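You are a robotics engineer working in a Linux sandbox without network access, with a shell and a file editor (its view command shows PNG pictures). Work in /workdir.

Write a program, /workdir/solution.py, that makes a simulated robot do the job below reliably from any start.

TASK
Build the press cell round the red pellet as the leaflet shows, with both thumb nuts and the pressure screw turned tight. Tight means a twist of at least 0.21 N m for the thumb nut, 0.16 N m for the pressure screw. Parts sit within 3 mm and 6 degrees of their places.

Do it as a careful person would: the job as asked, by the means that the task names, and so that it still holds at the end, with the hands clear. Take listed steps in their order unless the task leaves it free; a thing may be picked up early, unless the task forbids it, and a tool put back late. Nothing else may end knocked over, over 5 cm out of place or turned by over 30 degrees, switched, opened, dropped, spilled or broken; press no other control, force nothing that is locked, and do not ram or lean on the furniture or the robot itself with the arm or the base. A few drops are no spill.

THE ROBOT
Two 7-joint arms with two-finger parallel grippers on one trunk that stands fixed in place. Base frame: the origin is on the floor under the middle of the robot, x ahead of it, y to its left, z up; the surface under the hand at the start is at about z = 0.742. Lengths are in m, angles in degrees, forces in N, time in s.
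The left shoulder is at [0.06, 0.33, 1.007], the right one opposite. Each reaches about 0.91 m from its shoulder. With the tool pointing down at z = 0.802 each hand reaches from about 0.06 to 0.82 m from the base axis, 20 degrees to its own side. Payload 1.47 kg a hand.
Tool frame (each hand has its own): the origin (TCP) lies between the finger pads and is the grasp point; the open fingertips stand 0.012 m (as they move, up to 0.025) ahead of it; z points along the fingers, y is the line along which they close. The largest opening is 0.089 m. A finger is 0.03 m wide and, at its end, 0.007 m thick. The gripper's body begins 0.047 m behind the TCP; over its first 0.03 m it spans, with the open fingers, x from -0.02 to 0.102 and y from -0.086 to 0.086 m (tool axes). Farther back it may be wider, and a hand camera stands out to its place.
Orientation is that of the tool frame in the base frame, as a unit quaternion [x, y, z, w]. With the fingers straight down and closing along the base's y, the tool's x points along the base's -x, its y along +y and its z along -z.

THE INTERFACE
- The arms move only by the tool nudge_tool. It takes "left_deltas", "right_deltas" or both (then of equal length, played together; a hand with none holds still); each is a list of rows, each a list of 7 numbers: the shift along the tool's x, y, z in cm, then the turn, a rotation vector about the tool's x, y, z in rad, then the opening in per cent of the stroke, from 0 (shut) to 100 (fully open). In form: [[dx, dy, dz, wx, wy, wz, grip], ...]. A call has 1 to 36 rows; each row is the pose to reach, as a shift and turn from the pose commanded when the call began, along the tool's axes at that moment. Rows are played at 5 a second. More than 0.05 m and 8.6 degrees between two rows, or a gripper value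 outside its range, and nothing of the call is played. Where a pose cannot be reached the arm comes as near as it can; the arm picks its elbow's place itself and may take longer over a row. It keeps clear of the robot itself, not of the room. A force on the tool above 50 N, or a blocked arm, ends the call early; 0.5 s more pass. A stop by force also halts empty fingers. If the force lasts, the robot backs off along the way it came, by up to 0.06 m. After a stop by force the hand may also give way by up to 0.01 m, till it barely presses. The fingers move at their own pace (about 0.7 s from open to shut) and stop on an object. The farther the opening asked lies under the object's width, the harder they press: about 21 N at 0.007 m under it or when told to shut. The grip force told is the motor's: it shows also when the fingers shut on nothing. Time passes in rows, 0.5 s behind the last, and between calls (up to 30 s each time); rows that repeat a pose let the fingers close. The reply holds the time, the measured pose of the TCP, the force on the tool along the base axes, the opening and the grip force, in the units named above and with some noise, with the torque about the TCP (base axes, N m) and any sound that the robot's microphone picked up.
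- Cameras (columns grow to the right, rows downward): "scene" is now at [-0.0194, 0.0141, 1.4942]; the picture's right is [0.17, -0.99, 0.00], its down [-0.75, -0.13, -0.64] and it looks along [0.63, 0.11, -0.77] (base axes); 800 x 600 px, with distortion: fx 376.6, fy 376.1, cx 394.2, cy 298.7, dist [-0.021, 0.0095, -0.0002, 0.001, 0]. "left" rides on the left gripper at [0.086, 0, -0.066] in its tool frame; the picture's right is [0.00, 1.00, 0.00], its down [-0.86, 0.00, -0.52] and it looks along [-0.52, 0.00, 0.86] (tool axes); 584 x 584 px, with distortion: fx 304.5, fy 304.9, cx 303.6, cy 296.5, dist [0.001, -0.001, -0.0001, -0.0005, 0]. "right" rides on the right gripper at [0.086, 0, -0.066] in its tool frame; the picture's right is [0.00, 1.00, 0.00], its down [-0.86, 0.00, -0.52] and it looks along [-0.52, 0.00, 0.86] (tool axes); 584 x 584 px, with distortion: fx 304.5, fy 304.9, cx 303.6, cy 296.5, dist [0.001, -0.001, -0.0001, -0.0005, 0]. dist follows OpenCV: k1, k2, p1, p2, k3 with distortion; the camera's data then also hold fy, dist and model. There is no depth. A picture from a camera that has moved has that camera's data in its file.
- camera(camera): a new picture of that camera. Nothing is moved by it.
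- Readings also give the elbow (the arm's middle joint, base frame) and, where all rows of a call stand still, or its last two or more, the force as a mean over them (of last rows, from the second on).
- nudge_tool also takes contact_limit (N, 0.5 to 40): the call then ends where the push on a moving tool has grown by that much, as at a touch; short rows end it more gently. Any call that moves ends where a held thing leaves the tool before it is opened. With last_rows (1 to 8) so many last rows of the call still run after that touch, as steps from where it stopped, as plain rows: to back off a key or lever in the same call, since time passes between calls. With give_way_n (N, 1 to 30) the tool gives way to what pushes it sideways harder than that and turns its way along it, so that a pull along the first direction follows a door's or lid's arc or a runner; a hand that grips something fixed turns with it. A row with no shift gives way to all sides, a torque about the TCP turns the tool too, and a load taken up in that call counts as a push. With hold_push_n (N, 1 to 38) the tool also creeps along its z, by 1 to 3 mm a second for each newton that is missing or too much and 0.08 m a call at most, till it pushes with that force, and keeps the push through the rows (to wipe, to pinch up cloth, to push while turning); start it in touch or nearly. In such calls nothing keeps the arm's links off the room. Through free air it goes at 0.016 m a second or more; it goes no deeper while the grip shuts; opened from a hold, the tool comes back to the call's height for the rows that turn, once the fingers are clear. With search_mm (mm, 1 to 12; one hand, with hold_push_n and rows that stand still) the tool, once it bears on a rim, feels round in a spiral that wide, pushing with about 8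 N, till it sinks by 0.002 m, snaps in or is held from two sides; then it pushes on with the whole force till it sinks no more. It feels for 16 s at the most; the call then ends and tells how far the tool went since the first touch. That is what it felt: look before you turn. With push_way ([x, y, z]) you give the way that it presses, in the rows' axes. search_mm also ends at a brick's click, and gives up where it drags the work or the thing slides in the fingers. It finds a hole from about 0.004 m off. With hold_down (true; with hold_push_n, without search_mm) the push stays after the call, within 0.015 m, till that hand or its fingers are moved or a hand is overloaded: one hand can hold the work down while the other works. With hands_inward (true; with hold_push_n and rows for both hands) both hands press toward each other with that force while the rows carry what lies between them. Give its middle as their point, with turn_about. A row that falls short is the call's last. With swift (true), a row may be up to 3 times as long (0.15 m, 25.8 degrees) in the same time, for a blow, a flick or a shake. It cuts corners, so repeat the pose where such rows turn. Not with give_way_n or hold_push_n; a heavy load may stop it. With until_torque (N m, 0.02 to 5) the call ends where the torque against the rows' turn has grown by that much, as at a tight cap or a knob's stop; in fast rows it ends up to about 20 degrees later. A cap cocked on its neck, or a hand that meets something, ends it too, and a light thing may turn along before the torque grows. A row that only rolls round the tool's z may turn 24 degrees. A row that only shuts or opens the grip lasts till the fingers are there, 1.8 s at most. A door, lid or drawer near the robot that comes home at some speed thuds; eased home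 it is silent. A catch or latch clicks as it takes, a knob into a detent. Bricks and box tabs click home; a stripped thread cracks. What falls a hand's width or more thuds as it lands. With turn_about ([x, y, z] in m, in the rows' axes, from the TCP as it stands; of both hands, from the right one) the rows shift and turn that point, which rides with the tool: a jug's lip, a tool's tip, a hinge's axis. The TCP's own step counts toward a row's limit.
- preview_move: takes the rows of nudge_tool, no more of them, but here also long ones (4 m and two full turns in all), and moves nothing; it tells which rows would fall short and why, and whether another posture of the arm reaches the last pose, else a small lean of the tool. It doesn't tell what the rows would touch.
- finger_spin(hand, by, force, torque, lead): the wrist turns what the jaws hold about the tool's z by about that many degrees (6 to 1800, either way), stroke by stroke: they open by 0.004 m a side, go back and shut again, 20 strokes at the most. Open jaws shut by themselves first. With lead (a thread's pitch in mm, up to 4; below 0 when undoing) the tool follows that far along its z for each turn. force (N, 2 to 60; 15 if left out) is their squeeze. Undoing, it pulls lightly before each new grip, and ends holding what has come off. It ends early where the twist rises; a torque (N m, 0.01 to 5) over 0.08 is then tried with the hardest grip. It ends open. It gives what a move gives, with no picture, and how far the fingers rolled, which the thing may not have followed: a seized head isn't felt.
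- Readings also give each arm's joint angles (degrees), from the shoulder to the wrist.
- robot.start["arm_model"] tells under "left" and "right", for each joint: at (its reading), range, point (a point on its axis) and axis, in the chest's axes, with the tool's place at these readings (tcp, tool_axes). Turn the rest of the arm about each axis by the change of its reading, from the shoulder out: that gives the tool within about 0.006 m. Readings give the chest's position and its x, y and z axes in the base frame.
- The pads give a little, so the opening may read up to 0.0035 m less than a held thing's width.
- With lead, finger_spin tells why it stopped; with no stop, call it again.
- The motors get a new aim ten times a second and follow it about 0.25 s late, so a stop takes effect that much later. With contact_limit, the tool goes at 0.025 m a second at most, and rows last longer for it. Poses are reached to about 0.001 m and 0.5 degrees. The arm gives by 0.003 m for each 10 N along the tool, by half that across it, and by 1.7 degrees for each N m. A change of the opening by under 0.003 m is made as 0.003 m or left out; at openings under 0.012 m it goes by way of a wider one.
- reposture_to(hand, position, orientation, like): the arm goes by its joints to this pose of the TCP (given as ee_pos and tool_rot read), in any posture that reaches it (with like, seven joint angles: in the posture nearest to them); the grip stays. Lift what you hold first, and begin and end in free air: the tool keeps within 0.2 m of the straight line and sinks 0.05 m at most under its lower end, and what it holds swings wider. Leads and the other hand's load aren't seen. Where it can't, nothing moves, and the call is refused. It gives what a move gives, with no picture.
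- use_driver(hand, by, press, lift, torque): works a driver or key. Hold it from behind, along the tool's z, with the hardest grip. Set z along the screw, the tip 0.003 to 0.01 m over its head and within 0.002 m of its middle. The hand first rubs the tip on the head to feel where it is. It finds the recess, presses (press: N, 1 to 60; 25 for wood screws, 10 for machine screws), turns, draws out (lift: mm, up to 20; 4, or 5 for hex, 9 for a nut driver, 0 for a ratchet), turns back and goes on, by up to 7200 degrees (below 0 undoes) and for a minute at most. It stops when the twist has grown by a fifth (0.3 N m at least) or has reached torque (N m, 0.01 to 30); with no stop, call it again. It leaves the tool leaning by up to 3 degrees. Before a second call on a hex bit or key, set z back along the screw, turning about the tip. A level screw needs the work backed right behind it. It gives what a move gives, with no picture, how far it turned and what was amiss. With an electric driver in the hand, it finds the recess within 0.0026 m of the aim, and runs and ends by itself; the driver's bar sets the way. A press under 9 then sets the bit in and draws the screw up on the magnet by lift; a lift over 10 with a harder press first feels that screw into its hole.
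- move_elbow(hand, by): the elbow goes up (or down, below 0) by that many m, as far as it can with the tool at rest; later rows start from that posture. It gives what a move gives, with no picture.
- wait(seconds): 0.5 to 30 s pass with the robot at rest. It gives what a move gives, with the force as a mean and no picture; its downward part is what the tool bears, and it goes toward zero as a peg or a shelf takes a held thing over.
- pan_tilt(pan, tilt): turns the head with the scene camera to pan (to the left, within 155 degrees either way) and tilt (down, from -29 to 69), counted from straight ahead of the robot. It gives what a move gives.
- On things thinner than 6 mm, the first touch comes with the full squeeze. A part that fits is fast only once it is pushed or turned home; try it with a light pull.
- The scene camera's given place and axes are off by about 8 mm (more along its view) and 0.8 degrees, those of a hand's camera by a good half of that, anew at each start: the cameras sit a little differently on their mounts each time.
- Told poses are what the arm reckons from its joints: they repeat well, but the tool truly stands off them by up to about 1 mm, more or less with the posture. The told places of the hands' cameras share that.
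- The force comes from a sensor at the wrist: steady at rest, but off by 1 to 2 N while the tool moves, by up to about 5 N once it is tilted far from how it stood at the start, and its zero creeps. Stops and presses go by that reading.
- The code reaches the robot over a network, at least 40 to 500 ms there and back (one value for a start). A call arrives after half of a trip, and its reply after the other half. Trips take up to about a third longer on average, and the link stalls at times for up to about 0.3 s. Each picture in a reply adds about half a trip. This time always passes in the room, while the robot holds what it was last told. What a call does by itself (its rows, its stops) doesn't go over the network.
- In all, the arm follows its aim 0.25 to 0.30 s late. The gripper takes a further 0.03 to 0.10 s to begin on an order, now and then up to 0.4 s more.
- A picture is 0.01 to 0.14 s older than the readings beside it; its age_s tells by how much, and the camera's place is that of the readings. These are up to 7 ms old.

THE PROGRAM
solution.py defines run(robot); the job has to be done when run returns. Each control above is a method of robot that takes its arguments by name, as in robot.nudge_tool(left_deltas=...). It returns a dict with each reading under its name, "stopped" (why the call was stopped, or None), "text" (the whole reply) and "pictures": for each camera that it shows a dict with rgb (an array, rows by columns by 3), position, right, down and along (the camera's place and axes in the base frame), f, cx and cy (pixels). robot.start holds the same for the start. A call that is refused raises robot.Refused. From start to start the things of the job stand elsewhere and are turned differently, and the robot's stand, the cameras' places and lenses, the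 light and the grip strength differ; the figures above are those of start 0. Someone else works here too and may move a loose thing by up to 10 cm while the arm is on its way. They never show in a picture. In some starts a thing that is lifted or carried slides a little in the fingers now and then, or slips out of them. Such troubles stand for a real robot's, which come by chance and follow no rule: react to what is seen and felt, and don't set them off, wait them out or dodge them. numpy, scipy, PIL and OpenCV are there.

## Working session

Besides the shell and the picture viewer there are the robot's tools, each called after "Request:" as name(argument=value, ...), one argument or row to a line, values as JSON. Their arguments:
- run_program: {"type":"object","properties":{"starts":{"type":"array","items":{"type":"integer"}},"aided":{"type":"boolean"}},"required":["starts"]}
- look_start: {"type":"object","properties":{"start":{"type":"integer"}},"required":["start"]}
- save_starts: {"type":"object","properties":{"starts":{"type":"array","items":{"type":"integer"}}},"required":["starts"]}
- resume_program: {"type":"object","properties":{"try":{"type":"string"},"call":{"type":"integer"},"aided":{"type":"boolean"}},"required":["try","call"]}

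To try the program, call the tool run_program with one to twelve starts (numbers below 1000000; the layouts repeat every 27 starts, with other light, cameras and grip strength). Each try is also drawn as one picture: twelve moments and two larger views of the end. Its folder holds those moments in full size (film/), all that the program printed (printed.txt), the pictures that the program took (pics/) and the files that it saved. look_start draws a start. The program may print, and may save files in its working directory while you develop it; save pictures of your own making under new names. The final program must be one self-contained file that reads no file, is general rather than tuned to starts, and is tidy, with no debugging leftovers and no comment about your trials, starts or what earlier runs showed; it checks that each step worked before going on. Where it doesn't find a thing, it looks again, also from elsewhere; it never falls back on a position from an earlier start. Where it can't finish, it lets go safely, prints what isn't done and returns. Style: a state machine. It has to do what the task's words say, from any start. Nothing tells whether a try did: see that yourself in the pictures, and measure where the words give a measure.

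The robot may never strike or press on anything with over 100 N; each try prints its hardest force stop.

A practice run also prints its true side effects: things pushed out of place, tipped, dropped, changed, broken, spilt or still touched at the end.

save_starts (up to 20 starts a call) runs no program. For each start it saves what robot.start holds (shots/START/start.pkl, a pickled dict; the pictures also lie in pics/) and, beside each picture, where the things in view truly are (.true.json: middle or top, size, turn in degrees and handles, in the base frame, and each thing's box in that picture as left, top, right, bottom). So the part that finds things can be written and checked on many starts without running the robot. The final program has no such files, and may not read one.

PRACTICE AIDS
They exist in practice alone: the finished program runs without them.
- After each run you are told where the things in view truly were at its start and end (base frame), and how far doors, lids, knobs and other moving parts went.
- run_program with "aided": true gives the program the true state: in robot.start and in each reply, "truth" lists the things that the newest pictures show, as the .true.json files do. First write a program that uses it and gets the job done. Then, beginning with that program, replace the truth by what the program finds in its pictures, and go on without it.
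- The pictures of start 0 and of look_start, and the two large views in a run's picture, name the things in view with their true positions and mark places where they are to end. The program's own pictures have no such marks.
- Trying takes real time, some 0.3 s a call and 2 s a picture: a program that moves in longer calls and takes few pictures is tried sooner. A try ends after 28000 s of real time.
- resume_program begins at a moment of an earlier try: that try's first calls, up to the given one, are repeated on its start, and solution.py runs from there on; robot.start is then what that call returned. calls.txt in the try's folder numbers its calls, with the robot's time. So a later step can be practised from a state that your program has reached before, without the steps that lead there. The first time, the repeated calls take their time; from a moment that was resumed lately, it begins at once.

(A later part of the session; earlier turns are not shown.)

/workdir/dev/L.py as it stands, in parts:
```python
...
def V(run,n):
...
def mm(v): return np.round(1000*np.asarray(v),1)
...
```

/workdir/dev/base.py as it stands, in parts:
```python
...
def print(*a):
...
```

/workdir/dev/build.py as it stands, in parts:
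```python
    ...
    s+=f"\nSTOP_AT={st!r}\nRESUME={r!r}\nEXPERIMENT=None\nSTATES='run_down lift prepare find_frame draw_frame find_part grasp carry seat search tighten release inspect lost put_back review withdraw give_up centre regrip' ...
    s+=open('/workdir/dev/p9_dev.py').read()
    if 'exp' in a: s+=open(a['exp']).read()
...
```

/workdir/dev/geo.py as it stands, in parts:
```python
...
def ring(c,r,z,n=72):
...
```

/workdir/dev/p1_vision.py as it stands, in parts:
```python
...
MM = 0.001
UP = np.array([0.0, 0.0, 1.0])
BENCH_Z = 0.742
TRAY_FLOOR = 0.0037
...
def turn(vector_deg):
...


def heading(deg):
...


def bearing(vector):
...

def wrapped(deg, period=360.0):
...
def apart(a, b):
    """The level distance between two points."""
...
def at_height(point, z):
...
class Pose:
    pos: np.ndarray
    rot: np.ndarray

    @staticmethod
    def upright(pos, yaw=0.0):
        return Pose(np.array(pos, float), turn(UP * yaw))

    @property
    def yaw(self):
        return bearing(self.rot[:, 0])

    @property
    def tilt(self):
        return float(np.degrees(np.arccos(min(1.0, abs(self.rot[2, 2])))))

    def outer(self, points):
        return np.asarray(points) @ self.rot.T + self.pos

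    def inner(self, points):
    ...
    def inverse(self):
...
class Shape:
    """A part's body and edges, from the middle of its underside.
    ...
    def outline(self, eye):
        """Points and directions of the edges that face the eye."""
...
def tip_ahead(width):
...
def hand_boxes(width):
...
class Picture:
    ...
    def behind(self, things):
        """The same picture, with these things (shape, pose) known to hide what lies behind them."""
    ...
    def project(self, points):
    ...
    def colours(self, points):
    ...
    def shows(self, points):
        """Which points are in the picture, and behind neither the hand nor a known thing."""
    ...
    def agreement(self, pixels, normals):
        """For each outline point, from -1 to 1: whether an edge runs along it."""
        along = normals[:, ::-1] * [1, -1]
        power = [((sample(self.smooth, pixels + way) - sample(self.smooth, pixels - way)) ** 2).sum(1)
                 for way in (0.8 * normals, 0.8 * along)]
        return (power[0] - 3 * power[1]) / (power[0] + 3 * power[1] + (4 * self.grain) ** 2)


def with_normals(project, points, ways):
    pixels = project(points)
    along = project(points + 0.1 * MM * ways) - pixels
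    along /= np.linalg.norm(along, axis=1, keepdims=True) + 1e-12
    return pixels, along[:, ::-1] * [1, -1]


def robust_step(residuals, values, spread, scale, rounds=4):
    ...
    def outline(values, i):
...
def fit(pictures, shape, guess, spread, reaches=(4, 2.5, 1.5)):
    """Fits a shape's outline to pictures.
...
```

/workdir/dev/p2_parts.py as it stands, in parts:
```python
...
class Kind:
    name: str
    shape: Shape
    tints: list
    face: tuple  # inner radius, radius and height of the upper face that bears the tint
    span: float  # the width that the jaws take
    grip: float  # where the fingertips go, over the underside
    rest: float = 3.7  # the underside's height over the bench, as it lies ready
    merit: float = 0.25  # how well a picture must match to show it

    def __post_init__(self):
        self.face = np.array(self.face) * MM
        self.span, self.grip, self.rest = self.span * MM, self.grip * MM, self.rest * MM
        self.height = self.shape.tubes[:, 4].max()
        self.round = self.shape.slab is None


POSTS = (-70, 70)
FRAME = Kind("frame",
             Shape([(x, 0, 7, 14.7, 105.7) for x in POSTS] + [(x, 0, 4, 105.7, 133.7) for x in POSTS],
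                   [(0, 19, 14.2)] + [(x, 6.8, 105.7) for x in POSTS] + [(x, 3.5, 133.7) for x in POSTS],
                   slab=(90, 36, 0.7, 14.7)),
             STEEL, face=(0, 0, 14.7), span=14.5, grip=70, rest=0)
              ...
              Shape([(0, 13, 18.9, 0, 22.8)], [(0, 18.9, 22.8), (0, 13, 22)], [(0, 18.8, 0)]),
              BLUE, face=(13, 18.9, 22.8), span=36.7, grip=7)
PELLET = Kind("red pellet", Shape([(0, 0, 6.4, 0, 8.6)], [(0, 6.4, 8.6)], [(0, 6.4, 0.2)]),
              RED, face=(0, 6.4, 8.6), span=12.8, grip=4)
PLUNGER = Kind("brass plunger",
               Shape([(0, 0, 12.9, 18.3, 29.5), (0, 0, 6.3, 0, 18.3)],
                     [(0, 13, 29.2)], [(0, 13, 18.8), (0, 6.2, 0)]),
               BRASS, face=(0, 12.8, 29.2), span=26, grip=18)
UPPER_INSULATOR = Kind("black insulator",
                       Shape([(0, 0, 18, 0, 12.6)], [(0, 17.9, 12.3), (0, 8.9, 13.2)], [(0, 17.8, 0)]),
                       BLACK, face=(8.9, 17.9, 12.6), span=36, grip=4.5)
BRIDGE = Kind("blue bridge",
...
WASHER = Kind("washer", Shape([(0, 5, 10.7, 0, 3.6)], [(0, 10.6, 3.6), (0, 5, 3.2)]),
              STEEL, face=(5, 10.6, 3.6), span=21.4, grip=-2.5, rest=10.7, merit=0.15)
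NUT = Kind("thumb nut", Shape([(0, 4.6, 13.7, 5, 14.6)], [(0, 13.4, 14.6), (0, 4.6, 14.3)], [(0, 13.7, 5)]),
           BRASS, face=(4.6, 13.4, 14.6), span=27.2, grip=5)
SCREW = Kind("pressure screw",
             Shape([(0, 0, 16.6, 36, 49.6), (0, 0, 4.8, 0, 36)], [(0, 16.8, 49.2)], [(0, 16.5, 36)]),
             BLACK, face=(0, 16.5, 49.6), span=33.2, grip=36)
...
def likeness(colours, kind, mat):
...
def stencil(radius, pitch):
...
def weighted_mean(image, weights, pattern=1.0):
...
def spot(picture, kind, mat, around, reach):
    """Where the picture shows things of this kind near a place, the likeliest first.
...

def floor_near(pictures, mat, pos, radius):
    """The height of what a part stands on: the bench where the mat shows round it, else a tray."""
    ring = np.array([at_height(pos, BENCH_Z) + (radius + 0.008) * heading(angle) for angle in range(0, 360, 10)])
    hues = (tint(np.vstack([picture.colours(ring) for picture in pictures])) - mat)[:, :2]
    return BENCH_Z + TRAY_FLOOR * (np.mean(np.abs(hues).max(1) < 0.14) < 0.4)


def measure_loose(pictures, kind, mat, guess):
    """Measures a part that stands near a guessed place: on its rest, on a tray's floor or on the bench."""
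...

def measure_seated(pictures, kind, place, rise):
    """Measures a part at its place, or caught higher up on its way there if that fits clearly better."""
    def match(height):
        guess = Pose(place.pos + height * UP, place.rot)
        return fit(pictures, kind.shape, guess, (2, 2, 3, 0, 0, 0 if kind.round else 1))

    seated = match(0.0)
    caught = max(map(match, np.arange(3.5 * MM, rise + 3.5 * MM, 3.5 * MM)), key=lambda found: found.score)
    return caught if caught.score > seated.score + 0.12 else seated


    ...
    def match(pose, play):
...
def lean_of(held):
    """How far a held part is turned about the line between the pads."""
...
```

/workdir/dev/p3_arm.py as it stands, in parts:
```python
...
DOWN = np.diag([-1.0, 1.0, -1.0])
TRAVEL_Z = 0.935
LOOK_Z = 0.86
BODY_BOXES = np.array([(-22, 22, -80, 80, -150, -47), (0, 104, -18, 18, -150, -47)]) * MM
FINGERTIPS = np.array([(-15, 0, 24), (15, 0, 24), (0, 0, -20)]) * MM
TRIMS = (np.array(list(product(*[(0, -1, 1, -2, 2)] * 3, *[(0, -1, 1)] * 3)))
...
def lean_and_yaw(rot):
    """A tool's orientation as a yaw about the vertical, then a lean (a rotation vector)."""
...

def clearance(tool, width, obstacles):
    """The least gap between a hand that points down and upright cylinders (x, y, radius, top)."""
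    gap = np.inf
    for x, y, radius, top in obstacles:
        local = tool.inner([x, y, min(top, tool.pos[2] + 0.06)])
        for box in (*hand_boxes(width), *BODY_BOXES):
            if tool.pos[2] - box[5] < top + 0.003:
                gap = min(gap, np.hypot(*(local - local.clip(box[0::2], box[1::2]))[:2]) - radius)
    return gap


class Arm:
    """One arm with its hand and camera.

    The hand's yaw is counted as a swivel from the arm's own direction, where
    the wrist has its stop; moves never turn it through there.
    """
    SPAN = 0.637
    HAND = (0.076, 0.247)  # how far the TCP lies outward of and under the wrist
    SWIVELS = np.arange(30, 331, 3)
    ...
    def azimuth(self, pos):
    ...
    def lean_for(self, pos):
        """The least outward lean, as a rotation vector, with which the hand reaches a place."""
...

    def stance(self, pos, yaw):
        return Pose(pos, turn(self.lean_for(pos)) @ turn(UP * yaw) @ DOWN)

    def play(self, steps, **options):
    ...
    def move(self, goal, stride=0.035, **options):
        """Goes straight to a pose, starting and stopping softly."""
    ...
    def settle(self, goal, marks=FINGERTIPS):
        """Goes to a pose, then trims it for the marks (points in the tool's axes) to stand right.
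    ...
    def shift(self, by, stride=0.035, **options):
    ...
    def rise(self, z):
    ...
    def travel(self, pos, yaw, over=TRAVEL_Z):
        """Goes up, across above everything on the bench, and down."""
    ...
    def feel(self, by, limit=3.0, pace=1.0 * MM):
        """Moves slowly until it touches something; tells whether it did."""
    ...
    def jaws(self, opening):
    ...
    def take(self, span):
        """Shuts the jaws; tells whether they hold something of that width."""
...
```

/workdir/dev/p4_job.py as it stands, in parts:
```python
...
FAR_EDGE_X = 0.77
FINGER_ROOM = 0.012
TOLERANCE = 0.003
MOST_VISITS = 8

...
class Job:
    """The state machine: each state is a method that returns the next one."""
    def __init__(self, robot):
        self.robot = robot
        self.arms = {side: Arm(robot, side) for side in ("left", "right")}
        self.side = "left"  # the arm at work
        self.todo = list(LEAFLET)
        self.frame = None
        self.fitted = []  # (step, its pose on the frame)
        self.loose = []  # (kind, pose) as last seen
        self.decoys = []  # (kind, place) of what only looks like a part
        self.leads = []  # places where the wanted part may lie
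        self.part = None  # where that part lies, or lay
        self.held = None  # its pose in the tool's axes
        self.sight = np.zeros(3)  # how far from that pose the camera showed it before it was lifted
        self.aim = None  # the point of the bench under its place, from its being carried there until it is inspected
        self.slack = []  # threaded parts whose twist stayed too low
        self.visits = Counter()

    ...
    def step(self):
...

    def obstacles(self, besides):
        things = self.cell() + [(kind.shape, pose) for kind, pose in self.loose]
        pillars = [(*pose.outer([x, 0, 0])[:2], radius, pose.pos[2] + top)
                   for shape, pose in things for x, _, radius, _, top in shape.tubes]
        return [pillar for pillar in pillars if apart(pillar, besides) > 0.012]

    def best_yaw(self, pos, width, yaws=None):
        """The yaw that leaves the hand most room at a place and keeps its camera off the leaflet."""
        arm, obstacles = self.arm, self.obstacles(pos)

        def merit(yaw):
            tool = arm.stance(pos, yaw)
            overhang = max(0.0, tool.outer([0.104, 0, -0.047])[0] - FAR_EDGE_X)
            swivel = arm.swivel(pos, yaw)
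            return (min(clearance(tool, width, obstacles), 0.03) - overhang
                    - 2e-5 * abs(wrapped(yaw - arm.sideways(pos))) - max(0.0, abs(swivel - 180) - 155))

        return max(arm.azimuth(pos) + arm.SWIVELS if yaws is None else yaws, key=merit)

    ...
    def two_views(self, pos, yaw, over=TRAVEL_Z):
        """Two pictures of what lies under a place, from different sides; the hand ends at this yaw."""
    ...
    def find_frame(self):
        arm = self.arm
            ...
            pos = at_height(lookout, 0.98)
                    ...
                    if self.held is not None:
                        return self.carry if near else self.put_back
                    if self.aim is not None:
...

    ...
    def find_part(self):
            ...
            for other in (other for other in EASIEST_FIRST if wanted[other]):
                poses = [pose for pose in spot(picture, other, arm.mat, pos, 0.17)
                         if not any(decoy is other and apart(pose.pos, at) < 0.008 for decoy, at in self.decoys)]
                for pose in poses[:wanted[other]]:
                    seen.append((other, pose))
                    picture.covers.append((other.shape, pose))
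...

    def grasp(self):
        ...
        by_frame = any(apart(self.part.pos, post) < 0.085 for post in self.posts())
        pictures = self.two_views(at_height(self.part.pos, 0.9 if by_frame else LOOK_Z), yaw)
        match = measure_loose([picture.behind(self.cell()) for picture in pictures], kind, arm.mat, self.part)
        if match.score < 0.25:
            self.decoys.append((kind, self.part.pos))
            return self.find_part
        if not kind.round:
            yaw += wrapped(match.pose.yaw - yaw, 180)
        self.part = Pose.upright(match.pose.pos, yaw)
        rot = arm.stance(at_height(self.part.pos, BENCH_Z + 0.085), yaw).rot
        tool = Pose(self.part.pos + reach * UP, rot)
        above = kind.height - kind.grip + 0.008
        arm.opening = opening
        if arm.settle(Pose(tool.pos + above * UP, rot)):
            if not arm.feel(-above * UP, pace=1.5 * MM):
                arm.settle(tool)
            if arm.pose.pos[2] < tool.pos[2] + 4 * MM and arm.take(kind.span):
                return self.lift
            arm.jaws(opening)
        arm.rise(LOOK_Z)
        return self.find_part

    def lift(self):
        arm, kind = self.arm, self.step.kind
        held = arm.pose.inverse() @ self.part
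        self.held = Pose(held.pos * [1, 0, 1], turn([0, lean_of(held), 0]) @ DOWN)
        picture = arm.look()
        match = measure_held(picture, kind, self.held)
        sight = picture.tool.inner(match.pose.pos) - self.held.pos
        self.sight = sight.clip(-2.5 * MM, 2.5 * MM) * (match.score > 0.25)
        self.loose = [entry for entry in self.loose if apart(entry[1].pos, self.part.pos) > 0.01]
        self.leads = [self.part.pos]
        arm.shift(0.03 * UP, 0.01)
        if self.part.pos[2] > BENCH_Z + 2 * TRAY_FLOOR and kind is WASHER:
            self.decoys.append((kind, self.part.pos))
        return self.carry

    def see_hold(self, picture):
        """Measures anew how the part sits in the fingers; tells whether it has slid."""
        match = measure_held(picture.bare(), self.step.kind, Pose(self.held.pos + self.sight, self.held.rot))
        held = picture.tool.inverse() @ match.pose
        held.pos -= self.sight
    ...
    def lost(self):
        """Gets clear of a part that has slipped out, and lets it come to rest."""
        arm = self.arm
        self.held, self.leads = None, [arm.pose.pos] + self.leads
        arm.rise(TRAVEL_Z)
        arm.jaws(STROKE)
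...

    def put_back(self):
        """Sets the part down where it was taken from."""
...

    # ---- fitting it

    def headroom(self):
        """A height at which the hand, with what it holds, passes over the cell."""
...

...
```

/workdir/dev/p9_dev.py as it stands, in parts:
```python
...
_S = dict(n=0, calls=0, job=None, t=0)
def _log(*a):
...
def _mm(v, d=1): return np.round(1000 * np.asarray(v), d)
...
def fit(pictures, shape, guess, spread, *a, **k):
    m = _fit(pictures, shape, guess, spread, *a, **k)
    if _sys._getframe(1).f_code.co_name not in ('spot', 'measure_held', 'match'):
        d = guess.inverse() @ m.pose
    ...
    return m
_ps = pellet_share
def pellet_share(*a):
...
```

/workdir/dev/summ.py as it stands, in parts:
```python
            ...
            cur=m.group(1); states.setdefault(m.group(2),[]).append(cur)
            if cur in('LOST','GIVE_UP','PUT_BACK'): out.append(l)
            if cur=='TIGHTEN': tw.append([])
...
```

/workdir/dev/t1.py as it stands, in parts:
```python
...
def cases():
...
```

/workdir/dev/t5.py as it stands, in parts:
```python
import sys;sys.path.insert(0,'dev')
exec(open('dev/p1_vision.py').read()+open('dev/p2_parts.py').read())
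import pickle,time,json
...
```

```bash
cd /workdir; python3 - <<'E'
p='dev/p1_vision.py'; s=open(p).read()
s=s.replace('''        return (power[0] - 3 * power[1]) / (power[0] + 3 * power[1] + (4 * self.grain) ** 2)
''','''        return (power[0] - 3 * power[1]) / (power[0] + 3 * power[1] + (4 * self.grain) ** 2)

    def edge_maps(self, count):
        """For so many directions, round half a turn: how much of an edge faces that way near each pixel."""
        dy, dx = np.gradient(self.smooth, axis=(0, 1))
        total = (dx * dx + dy * dy).sum(2)
        across = [((cos * dx + sin * dy) ** 2).sum(2) for cos, sin, _ in map(heading, np.arange(count) * 180 / count)]
        return np.array([cv2.GaussianBlur(((4 * power - 3 * total) / (total + (4 * self.grain) ** 2)).clip(0), (0, 0), 2)
                         for power in across])
''')
s=s.replace('''    @property
    def tilt(self):
        return float(np.degrees(np.arccos(min(1.0, abs(self.rot[2, 2])))))
''','''    @property
    def tilt(self):
        return float(np.degrees(np.arccos(self.rot[2, 2].clip(-1, 1))))
''')
open(p,'w').write(s)
p='dev/p2_parts.py'; s=open(p).read()
s=s.replace('''    merit: float = 0.25  # how well a picture must match to show it

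    def __post_init__(self):
''','''    merit: float = 0.25  # how well a picture must match to show it
    below: tuple = ()  # further tubes, which only show when it has tumbled
    reversible: bool = False

    def __post_init__(self):
        tubes = [*self.below, *(self.shape.tubes / MM).round(1)]
        rings = Counter((0, r, z) for _, bore, radius, foot, top in tubes for r in (bore, radius) for z in (foot, top))
        self.solid = Shape(tubes, [ring for ring, count in rings.items() if ring[1] and count == 1])
        self.waist = max(self.shape.tubes, key=lambda tube: tube[2] * (tube[4] - tube[3]))[3:].mean()
''')
s=s.replace("BLUE, face=(13, 18.9, 22.8), span=36.7, grip=7)","BLUE, face=(13, 18.9, 22.8), span=36.7, grip=7, reversible=True)")
s=s.replace("span=12.8, grip=4)","span=12.8, grip=4, reversible=True)")
s=s.replace("rest=10.7, merit=0.15)","rest=10.7, merit=0.15, reversible=True)")
s=s.replace("span=27.2, grip=5)","span=27.2, grip=5, below=((0, 4.6, 8, 0, 5),))")
s=s.replace('''Shape([(0, 0, 18, 0, 12.6)], [(0, 17.9, 12.3), (0, 8.9, 13.2)], [(0, 17.8, 0)]),
                       BLACK, face=(8.9, 17.9, 12.6), span=36, grip=4.5)''','''Shape([(0, 13.5, 18, 0, 5), (0, 0, 18, 5, 12.6)],
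                             [(0, 17.9, 12.3), (0, 8.9, 13.2)], [(0, 17.8, 0)]),
                       BLACK, face=(8.9, 17.9, 12.6), span=36, grip=4.5)''')
s=s.replace('''def measure_seated(''','''def measure_tumbled(pictures, kind, mat, around):
    """Measures a round part that rests near a place with its axis in any direction."""
    shape, count = kind.solid, 12
    maps = [picture.edge_maps(count) for picture in pictures]
    x, y = stencil(0.016, 2 * MM)
    shifts = np.stack([x, y, 0 * x], -1).reshape(-1, 1, 3)
    belt = np.array([kind.waist * UP + 0.8 * kind.face[1] * heading(angle) for angle in range(0, 360, 30)])
    guesses = []
    for tilt in (0, 18, 36, 54, 72, 90) + (() if kind.reversible else (108, 180)):
        cos, sin, _ = heading(tilt)
        foot = BENCH_Z + TRAY_FLOOR / 2 - (shape.rings[:, 2] * cos - shape.rings[:, 1] * sin).min()
        for angle in np.linspace(0, 360, max(1, int(24 * sin)), endpoint=False):
            rot = turn(tilt * heading(angle))
            pose = Pose(at_height(around - kind.waist * rot[:, 2], foot), rot)
            edges = []
            for picture, edge_map in zip(pictures, maps):
                points, ways = shape.outline(pose.inner(picture.camera.pos))
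                shown = picture.shows(pose.outer(points))
                pixels, normals = with_normals(lambda p: picture.project(pose.outer(p)), points[shown], ways[shown])
                pixels = pixels + picture.project(pose.pos + shifts) - picture.project(pose.pos)
                u, v = np.rint(pixels).astype(int).clip(0, np.array(edge_map.shape[:0:-1]) - 1).T
                ways = np.rint(np.arctan2(normals[:, 1], normals[:, 0]) * count / np.pi).astype(int) % count
                edges.append(edge_map[ways[:, None], v, u])
            edges = np.vstack(edges)
            alike = np.mean([likeness(picture.colours(pose.outer(belt) + shifts), kind, mat) for picture in pictures], (0, 2))
            votes = alike * edges.sum(0) / max(len(edges), 40)
            guesses.append((votes.max(), Pose(pose.pos + shifts[np.argmax(votes), 0], rot)))
    guesses.sort(key=lambda guess: -guess[0])
    return max((fit(pictures, shape, pose, (6, 6, 6, 20, 20, 0), (6, 4, 3, 2, 1.5)) for _, pose in guesses[:14]),
               key=lambda match: match.score)


def measure_seated(''')
s=s.replace('''def floor_near(''','''def spot_colour(picture, kind, mat, around, reach):
    """Where the picture shows patches of this kind's colour and size near a place, the clearest first."""
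    pitch, radius = 1.5 * MM, kind.face[1]
    x, y = stencil(reach, pitch)
    plan = np.stack([around[0] + x, around[1] + y, np.full(x.shape, BENCH_Z + TRAY_FLOOR + 0.8 * radius)], -1)
    alike = likeness(picture.colours(plan), kind, mat) * picture.shows(plan.reshape(-1, 3)).reshape(x.shape)
    spans = np.hypot(*stencil(2.5 * radius, pitch)) / radius
    votes = weighted_mean(alike, 1.0 * (spans < 0.8)) - weighted_mean(alike, 1.0 * (np.abs(spans - 2) < 0.5))
    found = []
    while votes.max() > 0.35 and len(found) < 3:
        best = np.unravel_index(np.argmax(votes), votes.shape)
        found.append(Pose.upright(at_height(plan[best], BENCH_Z + kind.rest)))
        votes[np.hypot(x - x[best], y - y[best]) < 2 * radius] = 0
    return found


def floor_near(''')
open(p,'w').write(s)
E
cd dev; cat > t3.py <<'E'
from t1 import *
def cell(p):
    fr=[t for t in p.truth if 'frame' in t['name']]
    return [(FRAME.shape,Pose.upright(at_height(fr[0]['centre'],BENCH_Z),fr[0]['yaw']))] if fr else []
cs=cases()
for run,kind,ns,c,tilt in cs:
    p=V(run,ns[0]); p=p.behind(cell(p)); t0=time.time()
    bl=spot_colour(p,kind,p.mat,p.tool.pos,0.17); sp=spot(p,kind,p.mat,p.tool.pos,0.17)
    d=[round(1000*apart(b.pos,c)) for b in bl]; ds=[round(1000*apart(b.pos,c)) for b in sp]
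    g=min(bl+sp,key=lambda b:apart(b.pos,c)) if bl+sp else None
    if g is None or apart(g.pos,c)>0.03: print(run,kind.name,tilt,'NOT SEEN',d,ds); continue
    ps=[V(run,n) for n in ns[1:]]; ps=[q.behind(cell(q)) for q in ps]
    m=measure_tumbled(ps,kind,p.mat,g.pos); up=measure_loose(ps,kind,p.mat,g)
    print(run[4:],kind.name,'blobs',d,'spots',ds,'true',tilt,'found %.0f'%m.pose.tilt,'err',mm(m.pose.outer(kind.height/2*UP)-c),'score %.2f upright %.2f'%(m.score,up.score),'%.1fs'%(time.time()-t0))
E
python3 t3.py
```

```text
start3 brass plunger blobs [11, 150, 164] spots [] true 33 found 32 err [ 0.2  0.3 -2. ] score 0.67 upright -0.17 1.6s
start3 white insulator blobs [4] spots [0] true 0 found 180 err [ 0.1  0.2 -1.3] score 0.92 upright 0.91 1.7s
start3 beige sleeve blobs [4] spots [4] true 16 found 15 err [ 0.1 -0.1 -1.5] score 0.73 upright 0.10 2.1s
start3 blue jacket blobs [] spots [1] true 0 found 1 err [ 0.4 -0.1 -1.7] score 0.88 upright 0.92 1.6s
start3 red pellet blobs [1] spots [1] true 0 found 1 err [ 0.2 -0.4 -0.6] score 0.85 upright 0.85 1.1s
start3 black insulator blobs [9] spots [1] true 0 found 0 err [ 0.3 -0.6 -1.9] score 0.85 upright 0.89 1.6s
start3 pressure screw blobs [23, 202] spots [] true 42 found 41 err [ 0.3 -0.6 -0.2] score 0.49 upright -0.30 1.7s
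start3 washer blobs [191, 213, 155] spots [1, 70] true 27 found 30 err [ 0.1 -0.8 -0.9] score 0.60 upright 0.55 1.4s
start3 thumb nut blobs [2, 79, 156] spots [1, 81] true 0 found 3 err [ 0.1 -0.2  0. ] score 0.79 upright 0.84 1.7s
start3 washer blobs [198, 70, 221] spots [75, 1, 20] true 0 found 10 err [ 0.4 -1.2 -0.4] score 0.75 upright 0.92 1.4s
start3 thumb nut blobs [92, 173, 5] spots [97] true 42 found 41 err [ 0.5  0.3 -0. ] score 0.57 upright 0.11 1.7s
start8 brass plunger blobs [3, 186, 170] spots [2] true 180 found 180 err [-0.5  0.  -1.1] score 0.61 upright -0.16 1.4s
start8 white insulator blobs [5, 163] spots [1] true 0 found 180 err [-0.5  0.1 -2. ] score 0.90 upright 0.91 1.8s
start8 steel anvil blobs [196, 211, 216] spots [0, 83, 66, 138] true 0 found 1 err [-0.7  0.1 -1.4] score 0.53 upright 0.46 1.6s
start8 beige sleeve blobs [9] spots [1] true 0 found 1 err [ 0.2 -0.1 -3. ] score 0.82 upright 0.83 1.9s
start8 blue jacket blobs [8] spots [1] true 0 found 1 err [-0.5 -0.3 -3. ] score 0.88 upright 0.91 1.6s
start8 red pellet blobs [1] spots [0] true 0 found 0 err [ 0.   0.4 -1.5] score 0.86 upright 0.86 1.2s
start8 black insulator blobs [4] spots [1] true 0 found 0 err [ 0.2  0.1 -3.1] score 0.85 upright 0.89 1.5s
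start8 pressure screw blobs [3] spots [18] true 43 found 44 err [ 0.3 -0.9 -1.6] score 0.65 upright -0.25 1.6s
start8 washer blobs [206, 195, 223] spots [1, 29, 69] true 180 found 12 err [ 0.3 -1.  -1.5] score 0.82 upright 0.91 1.4s
start8 thumb nut blobs [48, 2, 125] spots [49, 0, 121] true 0 found 3 err [ 0.6  0.1 -1.7] score 0.80 upright 0.87 1.7s
start8 washer blobs [164, 183, 213] spots [1, 59] true 158 found 21 err [ 0.7 -1.3 -2.7] score 0.55 upright 0.48 1.3s
start8 thumb nut blobs [2, 64, 154] spots [0, 66] true 0 found 2 err [ 0.3 -0.1 -1.8] score 0.80 upright 0.87 1.6s
start11 brass plunger blobs [160, 8, 165] spots [] true 35 found 34 err [ 0.4  0.7 -1.3] score 0.54 upright -0.19 1.8s
start11 white insulator blobs [5, 152] spots [1] true 0 found 180 err [ 0.3  0.8 -1.4] score 0.92 upright 0.90 2.0s
start11 beige sleeve blobs [9] spots [1] true 0 found 1 err [ 0.4  1.  -1.7] score 0.72 upright 0.75 2.2s
start11 blue jacket blobs [9] spots [1] true 0 found 1 err [ 0.4  1.5 -3.7] score 0.77 upright 0.81 1.8s
start11 red pellet blobs [2] spots [1] true 0 found 0 err [-0.   1.  -2.3] score 0.84 upright 0.85 1.2s
start11 black insulator blobs [8] spots [1] true 0 found 0 err [ 0.7  0.8 -2.7] score 0.81 upright 0.86 1.8s
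start11 pressure screw blobs [14, 184] spots [] true 70 found 69 err [ 0.8  0.  -2. ] score 0.36 upright -0.15 1.8s
start11 thumb nut blobs [128, 46, 3] spots [0, 45] true 0 found 2 err [ 0.2  0.3 -1. ] score 0.73 upright 0.80 1.7s
start11 washer blobs [187, 183, 69] spots [148, 27, 3, 67] true 0 found 22 err [-0.3  0.3 -1.1] score 0.70 upright 0.87 1.5s
start11 thumb nut blobs [135, 4, 25] spots [26, 3] true 32 found 32 err [-0.1  0.4 -1.5] score 0.54 upright 0.18 2.0s
start16 brass plunger blobs [1, 205, 201] spots [] true 70 found 69 err [-0.1 -0.   0.1] score 0.37 upright -0.18 1.8s
start16 white insulator blobs [5] spots [0] true 0 found 180 err [-0.1 -0.1 -1.6] score 0.92 upright 0.91 1.9s
start16 beige sleeve blobs [9] spots [1] true 0 found 1 err [-0.  -0.3 -2.3] score 0.75 upright 0.77 2.2s
start16 blue jacket blobs [8] spots [1] true 0 found 1 err [-0.5 -0.2 -2.8] score 0.89 upright 0.92 1.7s
start16 red pellet blobs [0] spots [1] true 0 found 1 err [-0.2 -0.2 -1.5] score 0.84 upright 0.83 1.2s
start16 black insulator blobs [9] spots [0] true 0 found 1 err [ 0.1 -0.2 -1.9] score 0.86 upright 0.90 1.7s
start16 pressure screw blobs [5] spots [3] true 180 found 179 err [ 0.1 -0.7 -2.4] score 0.59 upright -0.31 1.9s
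start16 washer blobs [89, 94, 160] spots [110, 44, 3, 45] true 0 found 16 err [-1.2 -0.9 -1.8] score 0.70 upright 0.87 1.5s
```

```bash
cd /workdir; python3 - <<'E'
p='dev/p2_parts.py'; s=open(p).read()
s=s.replace('''        self.waist = max(self.shape.tubes, key=lambda tube: tube[2] * (tube[4] - tube[3]))[3:].mean()
''','''        _, _, radius, foot, top = max(self.shape.tubes, key=lambda tube: tube[2] * (tube[4] - tube[3]))
        self.girth, self.waist = 2 * radius, foot + 0.6 * (top - foot)  # where it is taken when it has tumbled
''')
s=s.replace("x, y = stencil(0.016, 2 * MM)","x, y = stencil(0.02, 2 * MM)")
s=s.replace("0.8 * kind.face[1] * heading(angle)","0.4 * kind.girth * heading(angle)")
s=s.replace("pitch, radius = 1.5 * MM, kind.face[1]","pitch, radius = 1.5 * MM, kind.girth / 2")
s=s.replace('''near a place, the clearest first."""
    pitch, radius''','''near a place, the nearest first."""
    pitch, radius''')
s=s.replace('''        votes[np.hypot(x - x[best], y - y[best]) < 2 * radius] = 0
    return found
''','''        votes[np.hypot(x - x[best], y - y[best]) < 2 * radius] = 0
    return sorted(found, key=lambda pose: apart(pose.pos, around))
''')
open(p,'w').write(s)

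p='dev/p3_arm.py'; s=open(p).read()
a=s.index('def clearance'); b=s.index('class Arm')
s=s[:a]+'''def clearance(tool, width, obstacles):
    """The least level gap between the hand and upright cylinders (x, y, radius, top)."""
    boxes, gap = np.array([*hand_boxes(width), *BODY_BOXES]), np.inf
    for x, y, radius, top in obstacles:
        axis = tool.inner([(x, y, z) for z in np.linspace(BENCH_Z, top, 8)])
        nearest = tool.outer(axis[:, None].clip(boxes[:, 0::2], boxes[:, 1::2]))
        spans = np.hypot(*(nearest[nearest[..., 2] < top + 0.003, :2] - [x, y]).T)
        gap = min(gap, spans.min(initial=np.inf) - radius)
    return gap


'''+s[b:]
s=s.replace("(0, 104, -18, 18, -150, -47)]) * MM","(0, 104, -18, 18, -150, -47),\n                       (-120, 50, -60, 60, -300, -190)]) * MM")
s=s.replace('''    def stance(self, pos, yaw):
        return Pose(pos, turn(self.lean_for(pos)) @ turn(UP * yaw) @ DOWN)
''','''    def stance(self, pos, yaw, pitch=0.0):
        """The hand pointing down, or pitched so that its camera rises."""
        return Pose(pos, turn(self.lean_for(pos)) @ turn(UP * yaw) @ DOWN @ turn([0, pitch, 0]))
''')
open(p,'w').write(s)

p='dev/p4_job.py'; s=open(p).read()
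s=s.replace('''        self.leads = []  # places''','''        self.vacant = []  # flat places that parts were taken from
        self.snags = []  # (place, yaw) at which the fingers met something on their way down
        self.upset = False  # whether parts may have tumbled
        self.leads = []  # places''')
s=s.replace('''            swivel = arm.swivel(pos, yaw)
            return (min(clearance(tool, width, obstacles), 0.03) - overhang
''','''            swivel = arm.swivel(pos, yaw)
            snags = sum(apart(pos, at) < 0.01 and abs(wrapped(yaw - other, 180)) < 25 for at, other in self.snags)
            return (min(clearance(tool, width, obstacles), 0.03) - overhang - 0.05 * snags
''')
s=s.replace('''                poses = [pose for pose in spot(picture, other, arm.mat, pos, 0.17)
                         if not any(decoy is other and apart(pose.pos, at) < 0.008 for decoy, at in self.decoys)]
                for pose in poses[:wanted[other]]:
''','''                poses = spot(picture, other, arm.mat, pos, 0.17)
                if self.upset and other is kind and kind.round:
                    poses += spot_colour(picture, kind, arm.mat, pos, 0.17)
                poses = [pose for pose in poses if pose.pos[0] < FAR_EDGE_X + 0.05
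                         and not any(decoy is other and apart(pose.pos, at) < 0.008 for decoy, at in self.decoys)]
                for pose in poses[:wanted[other]]:
''')
s=s.replace('''        self.decoys = []
        return self.inspect
''','''        self.decoys, self.upset = [], True
        return self.inspect
''')
a=s.index("        pictures = self.two_views(at_height(self.part.pos, 0.9 if by_frame"); b=s.index("    def lift(self)")
s=s[:a]+'''        pictures = self.two_views(at_height(self.part.pos, 0.9 if by_frame else LOOK_Z), yaw)
        pictures = [picture.behind(self.cell()) for picture in pictures]
        match = measure_loose(pictures, kind, arm.mat, self.part)
        if self.upset and kind.round:
            other = measure_tumbled(pictures, kind, arm.mat, self.part.pos)
            if other.score > max(0.28, match.score + (0.0 if 14 < other.pose.tilt < 150 else 0.15)):
                if other.pose.tilt > 5:
                    self.part = other.pose
                    return self.grasp_tumbled
                match = measure_loose(pictures, kind, arm.mat, Pose.upright(other.pose.pos))
        if match.score < 0.25:
            self.decoys.append((kind, self.part.pos))
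            return self.find_part
        if not kind.round:
            yaw += wrapped(match.pose.yaw - yaw, 180)
        self.part = Pose.upright(match.pose.pos, yaw)
        tool = Pose(self.part.pos + reach * UP, arm.stance(at_height(self.part.pos, BENCH_Z + 0.085), yaw).rot)
        return self.lift if self.close_on(tool, kind.span, kind.height - kind.grip, 4 * MM) else self.find_part

    def grasp_tumbled(self):
        """Takes a tumbled part across its axis; where there is room, with the camera on the side of its top."""
        arm, kind = self.arm, self.step.kind
        waist, opening = self.part.outer(kind.waist * UP), kind.girth + FINGER_ROOM
        yaw = self.best_yaw(waist, opening) if self.part.tilt > 150 else bearing(-self.part.rot[:, 2])
        pitch = np.clip(MOST_PITCH - self.part.tilt, -15, 0) * (apart(waist, arm.shoulder) < arm.SPAN)
        for yaw, pitch in ((yaw, pitch), (yaw, 0), (yaw + 180, 0)):
            rot = arm.stance(waist + 0.06 * UP, yaw, pitch).rot
            tool = Pose(waist + (7 * MM - tip_ahead(kind.girth)) * rot[:, 2], rot)
            if (abs(arm.swivel(waist, yaw) - 180) < 160 and tool.outer(CAMERA_TIP)[0] < FAR_EDGE_X + 0.05
                    and clearance(tool, opening, self.obstacles(waist, 0.02)) > -2 * MM):
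                break
        arm.travel(at_height(waist, max(LOOK_Z, arm.pose.pos[2])), yaw)
        if not self.close_on(tool, kind.girth, kind.girth / 2 + 7 * MM, 8 * MM):
            return self.find_part
        self.held = arm.pose.inverse() @ self.part
        self.forget(waist)
        arm.shift(0.03 * UP, 0.01)
        return self.set_down

    def close_on(self, tool, span, depth, slack):
        """Lowers the open jaws round a part that reaches so deep between them; tells whether they then hold it."""
        arm, above = self.arm, (depth + 8 * MM) * UP
        arm.opening = span + FINGER_ROOM
        if arm.settle(Pose(tool.pos + above, tool.rot)):
            if not arm.feel(-above, pace=1.5 * MM):
                arm.settle(tool)
            if arm.pose.pos[2] < tool.pos[2] + slack and arm.take(span):
                return True
            arm.jaws(span + FINGER_ROOM)
        self.snags.append((tool.pos, arm.yaw))
        arm.shift(above)
        arm.rise(LOOK_Z)
        return False

    def forget(self, place):
        """Notes that the part has been taken from this place."""
        self.loose = [entry for entry in self.loose if apart(entry[1].pos, place) > 0.025]
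        self.leads = [place]

'''+s[b:]
s=s.replace('''        self.loose = [entry for entry in self.loose if apart(entry[1].pos, self.part.pos) > 0.01]
        self.leads = [self.part.pos]
        arm.shift(0.03 * UP, 0.01)
''','''        self.forget(self.part.pos)
        if kind not in (PLUNGER, WASHER, SCREW) and not self.upset:
            self.vacant.append(self.part.pos)
        arm.shift(0.03 * UP, 0.01)
''')
s=s.replace('''        self.held, self.leads = None, [arm.pose.pos] + self.leads
''','''        self.held, self.upset, self.leads = None, True, [arm.pose.pos] + self.leads
''')
a=s.index("    def put_back(self)"); b=s.index("    # ---- fitting it")
s=s[:a]+'''    def set_down(self):
        """Stands the part, as upright as the hand can turn it, where a part has lain before."""
        arm, kind = self.arm, self.step.kind
        opening, pitch = max(kind.span, kind.girth) + FINGER_ROOM, np.clip(-lean_of(self.held), -15, MOST_PITCH)

        def tool_at(place, yaw):
            rot = arm.stance(place + 0.04 * UP, yaw, pitch).rot
            waist, foot = rot @ self.held.outer(kind.waist * UP), rot @ self.held.pos
            return Pose(place - at_height(waist, min(foot[2], -0.025)), rot)

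        def merit(tool):
            room = clearance(tool, opening, self.obstacles(tool.pos, 0.0))
            return min(room, 0.015) - 0.02 * apart(tool.pos, arm.shoulder) - 0.01 * abs(tool.rot[:, 2] @ aside)

        aside = heading(arm.azimuth(self.part.pos) + 90)
        swivels = (180, 160, 200, 140, 220) if pitch > 0 else (80, 110, 250, 280)
        tool = self.part @ self.held.inverse()
        if kind.round:
            tool = max((tool_at(place, arm.azimuth(place) + swivel)
                        for place in self.vacant or [at_height(self.part.pos, BENCH_Z + TRAY_FLOOR)]
                        for swivel in swivels), key=merit)
        over = self.headroom()
        arm.travel(at_height(tool.pos, over), lean_and_yaw(tool.rot)[1], over)
        arm.move(Pose(at_height(tool.pos, over), tool.rot))
        arm.settle(Pose(tool.pos + 0.015 * UP, tool.rot))
        arm.feel(-0.036 * UP)
        self.leads = [(arm.pose @ self.held).outer(kind.waist * UP)]
        self.held, self.decoys, self.upset = None, [], True
        arm.jaws(arm.width + FINGER_ROOM)
        arm.shift((kind.height + 0.01) * UP, 0.015)
        arm.move(Pose(at_height(arm.pose.pos, TRAVEL_Z), arm.pose.rot))
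        arm.move(arm.stance(arm.pose.pos, arm.yaw))
        aimed, self.aim = self.aim, None
        return self.find_part if aimed is None else self.find_frame

'''+s[b:]
s=s.replace("self.put_back","self.set_down")
s=s.replace('''    def obstacles(self, besides):
''','''    def obstacles(self, besides, within=0.012):
''').replace("if apart(pillar, besides) > 0.012]","if apart(pillar, besides) >= within]")
s=s.replace("tool.outer([0.104, 0, -0.047])[0]","tool.outer(CAMERA_TIP)[0]")
s=s.replace("FINGER_ROOM = 0.012\n","FINGER_ROOM = 0.012\nMOST_PITCH = 60  # beyond this the wrist comes too near the bench\n")
open(p,'w').write(s)
p='dev/p3_arm.py'; s=open(p).read()
s=s.replace("FINGERTIPS = ","CAMERA_TIP = np.array([104, 0, -47]) * MM\nFINGERTIPS = ")
open(p,'w').write(s)
p='dev/build.py'; s=open(p).read()
s=s.replace("put_back","set_down grasp_tumbled")
open(p,'w').write(s)
p='dev/summ.py'; s=open(p).read()
s=s.replace("'PUT_BACK'","'SET_DOWN','GRASP_TUMBLED'")
open(p,'w').write(s)
p='dev/p9_dev.py'; s=open(p).read()
s=s.replace("('spot', 'measure_held', 'match')","('spot', 'measure_held', 'match', '<genexpr>')")
s=s.replace("_ps = pellet_share","""def _true(kind, near):
    tr = _S.get('truth'); tr = (tr['things'] if isinstance(tr, dict) else tr) or []
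    c = [t for t in tr if kind.name in t['name']]
    if not c: return None
    t = min(c, key=lambda t: apart(t['centre'], near)); return _mm(t['centre']).tolist(), t['tilt']
_mt = measure_tumbled
def measure_tumbled(ps, kind, mat, around):
    m = _mt(ps, kind, mat, around)
    _log('  TUMBLED', kind.name, [p.n for p in ps], _mm(m.pose.outer(kind.height / 2 * UP)), f'tilt {m.pose.tilt:.0f} toward {bearing(m.pose.rot[:, 2]):.0f} score {m.score:.2f}', 'true', _true(kind, around))
    return m
_ml = measure_loose
def measure_loose(ps, kind, mat, guess):
    m = _ml(ps, kind, mat, guess)
    _log('  LOOSE', kind.name, [p.n for p in ps], _mm(m.pose.pos), f'yaw{m.pose.yaw:.1f} score {m.score:.2f}', 'true', _true(kind, guess.pos))
    return m
_sc = spot_colour
def spot_colour(picture, kind, *a, **k):
    f = _sc(picture, kind, *a, **k); _log('  BLOBS', kind.name, [_mm(p.pos[:2], 0).astype(int).tolist() for p in f]); return f
_ps = pellet_share""")
open(p,'w').write(s)
E
grep -n "find_frame" dev/p4_job.py | head -20
```

```text
182:        return self.find_frame
184:    def find_frame(self):
201:        return self.find_frame
214:            return self.find_frame
225:        return self.find_frame
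395:        return self.find_part if aimed is None else self.find_frame
414:            return self.find_frame
419:            return self.find_frame
529:            return self.find_frame
```

```bash
cd /workdir; python3 - <<'E'
p='dev/p4_job.py'; s=open(p).read()
s=s.replace('''    def obstacles(self, besides, within=0.012):
        things = self.cell() + [(kind.shape, pose) for kind, pose in self.loose]
        pillars = [(*pose.outer([x, 0, 0])[:2], radius, pose.pos[2] + top)
                   for shape, pose in things for x, _, radius, _, top in shape.tubes]
        return [pillar for pillar in pillars if apart(pillar, besides) >= within]
''','''    def obstacles(self):
        things = self.cell() + [(kind.shape, pose) for kind, pose in self.loose]
        return [(*pose.outer([x, 0, 0])[:2], radius, pose.pos[2] + top)
                for shape, pose in things for x, _, radius, _, top in shape.tubes]
''')
s=s.replace("arm, obstacles = self.arm, self.obstacles(pos)","arm, obstacles = self.arm, [pillar for pillar in self.obstacles() if apart(pillar, pos) > 0.012]")
s=s.replace('''        yaw = self.best_yaw(waist, opening) if self.part.tilt > 150''','''        self.forget(waist)
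        yaw = self.best_yaw(waist, opening) if self.part.tilt > 150''')
s=s.replace("self.obstacles(waist, 0.02)","self.obstacles()")
s=s.replace('''        self.held = arm.pose.inverse() @ self.part
        self.forget(waist)
''','''        self.held = arm.pose.inverse() @ self.part
''')
s=s.replace('''        """Notes that the part has been taken from this place."""''','''        """Strikes the part at this place off the obstacles; it is looked for there if it gets lost."""''')
s=s.replace("        if kind not in (PLUNGER, WASHER, SCREW) and not self.upset:\n","        if kind not in (PLUNGER, WASHER, SCREW):\n")
a=s.index("    def set_down(self)"); b=s.index("    # ---- fitting it")
s=s[:a]+'''    def resting_stance(self):
        """Where the tool stands the held part, as upright as it can turn it, on a place that has room for the hand."""
        arm, kind = self.arm, self.step.kind
        if not kind.round:
            return self.part @ self.held.inverse()
        pitch = np.clip(-lean_of(self.held), -15, MOST_PITCH)
        places = [place for place in self.vacant if apart(place, arm.shoulder) < 0.73]
        choices = []
        for place in places or [at_height(self.part.pos, BENCH_Z + TRAY_FLOOR)]:
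            for rank, swivel in enumerate((180, 160, 200, 140, 220) if pitch > 5 else (110, 250, 70, 290)):
                rot = arm.stance(place + 0.04 * UP, arm.azimuth(place) + swivel, pitch).rot
                waist, foot = rot @ self.held.outer(kind.waist * UP), rot @ self.held.pos
                tool = Pose(place - at_height(waist, min(foot[2], -0.025)), rot)
                room = clearance(tool, arm.width + FINGER_ROOM, self.obstacles())
                choices.append((min(room, 0.015) - 0.03 * apart(place, arm.shoulder) - 3e-4 * rank, tool))
        return max(choices, key=lambda choice: choice[0])[1]

    def set_down(self):
        """Puts the part down, to take it anew."""
        arm, kind, tool, over = self.arm, self.step.kind, self.resting_stance(), self.headroom()
        arm.travel(at_height(tool.pos, over), lean_and_yaw(tool.rot)[1], over)
        arm.move(Pose(at_height(tool.pos, over), tool.rot))
        arm.settle(Pose(tool.pos + 0.015 * UP, tool.rot))
        arm.feel(-0.036 * UP)
        self.leads = [(arm.pose @ self.held).outer(kind.waist * UP)]
        self.held, self.aim, self.decoys, self.upset = None, None, [], True
        arm.jaws(arm.width + FINGER_ROOM)
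        arm.shift((kind.height + 0.01) * UP, 0.015)
        arm.move(Pose(at_height(arm.pose.pos, TRAVEL_Z), arm.pose.rot))
        arm.move(arm.stance(arm.pose.pos, arm.yaw))
        return self.find_frame

'''+s[b:]
open(p,'w').write(s)
E
cat > dev/e_force.py <<'E'

_carry = Job.carry
_rng = None; _drops = Counter()
DROPS = {PLUNGER: 2, WASHER: 1, NUT: 2, SCREW: 3}
def carry(s):
    global _rng
    if _rng is None: _rng = np.random.default_rng(int(abs(s.robot.start['left_ee_pos'][0]) * 1e4) + 1)
    kind, arm = s.step.kind, s.arm
    if _drops[len(s.todo)] < DROPS.get(kind, 0) and arm.pose.pos[2] < 0.86 and s.aim is None:
        _drops[len(s.todo)] += 1; s.visits.clear()
        h = _rng.uniform(0.02, 0.11); tilt = _rng.uniform(10, 45) * _rng.choice([1, 1, -0.4])
        if kind is NUT: tilt = _rng.uniform(35, 60)
        arm.shift(h * UP); arm.move(arm.pose @ Pose(np.zeros(3), turn([0, tilt, 0])))
        arm.jaws(kind.span + 0.012); arm.move(arm.stance(at_height(arm.pose.pos, 0.935), arm.yaw))
        _log('FORCED drop', kind.name, round(h * 1000), round(tilt))
        raise Slipped
    return _carry(s)
Job.carry = carry
E
python3 dev/build.py exp=dev/e_force.py
```

```text
(no output)
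```

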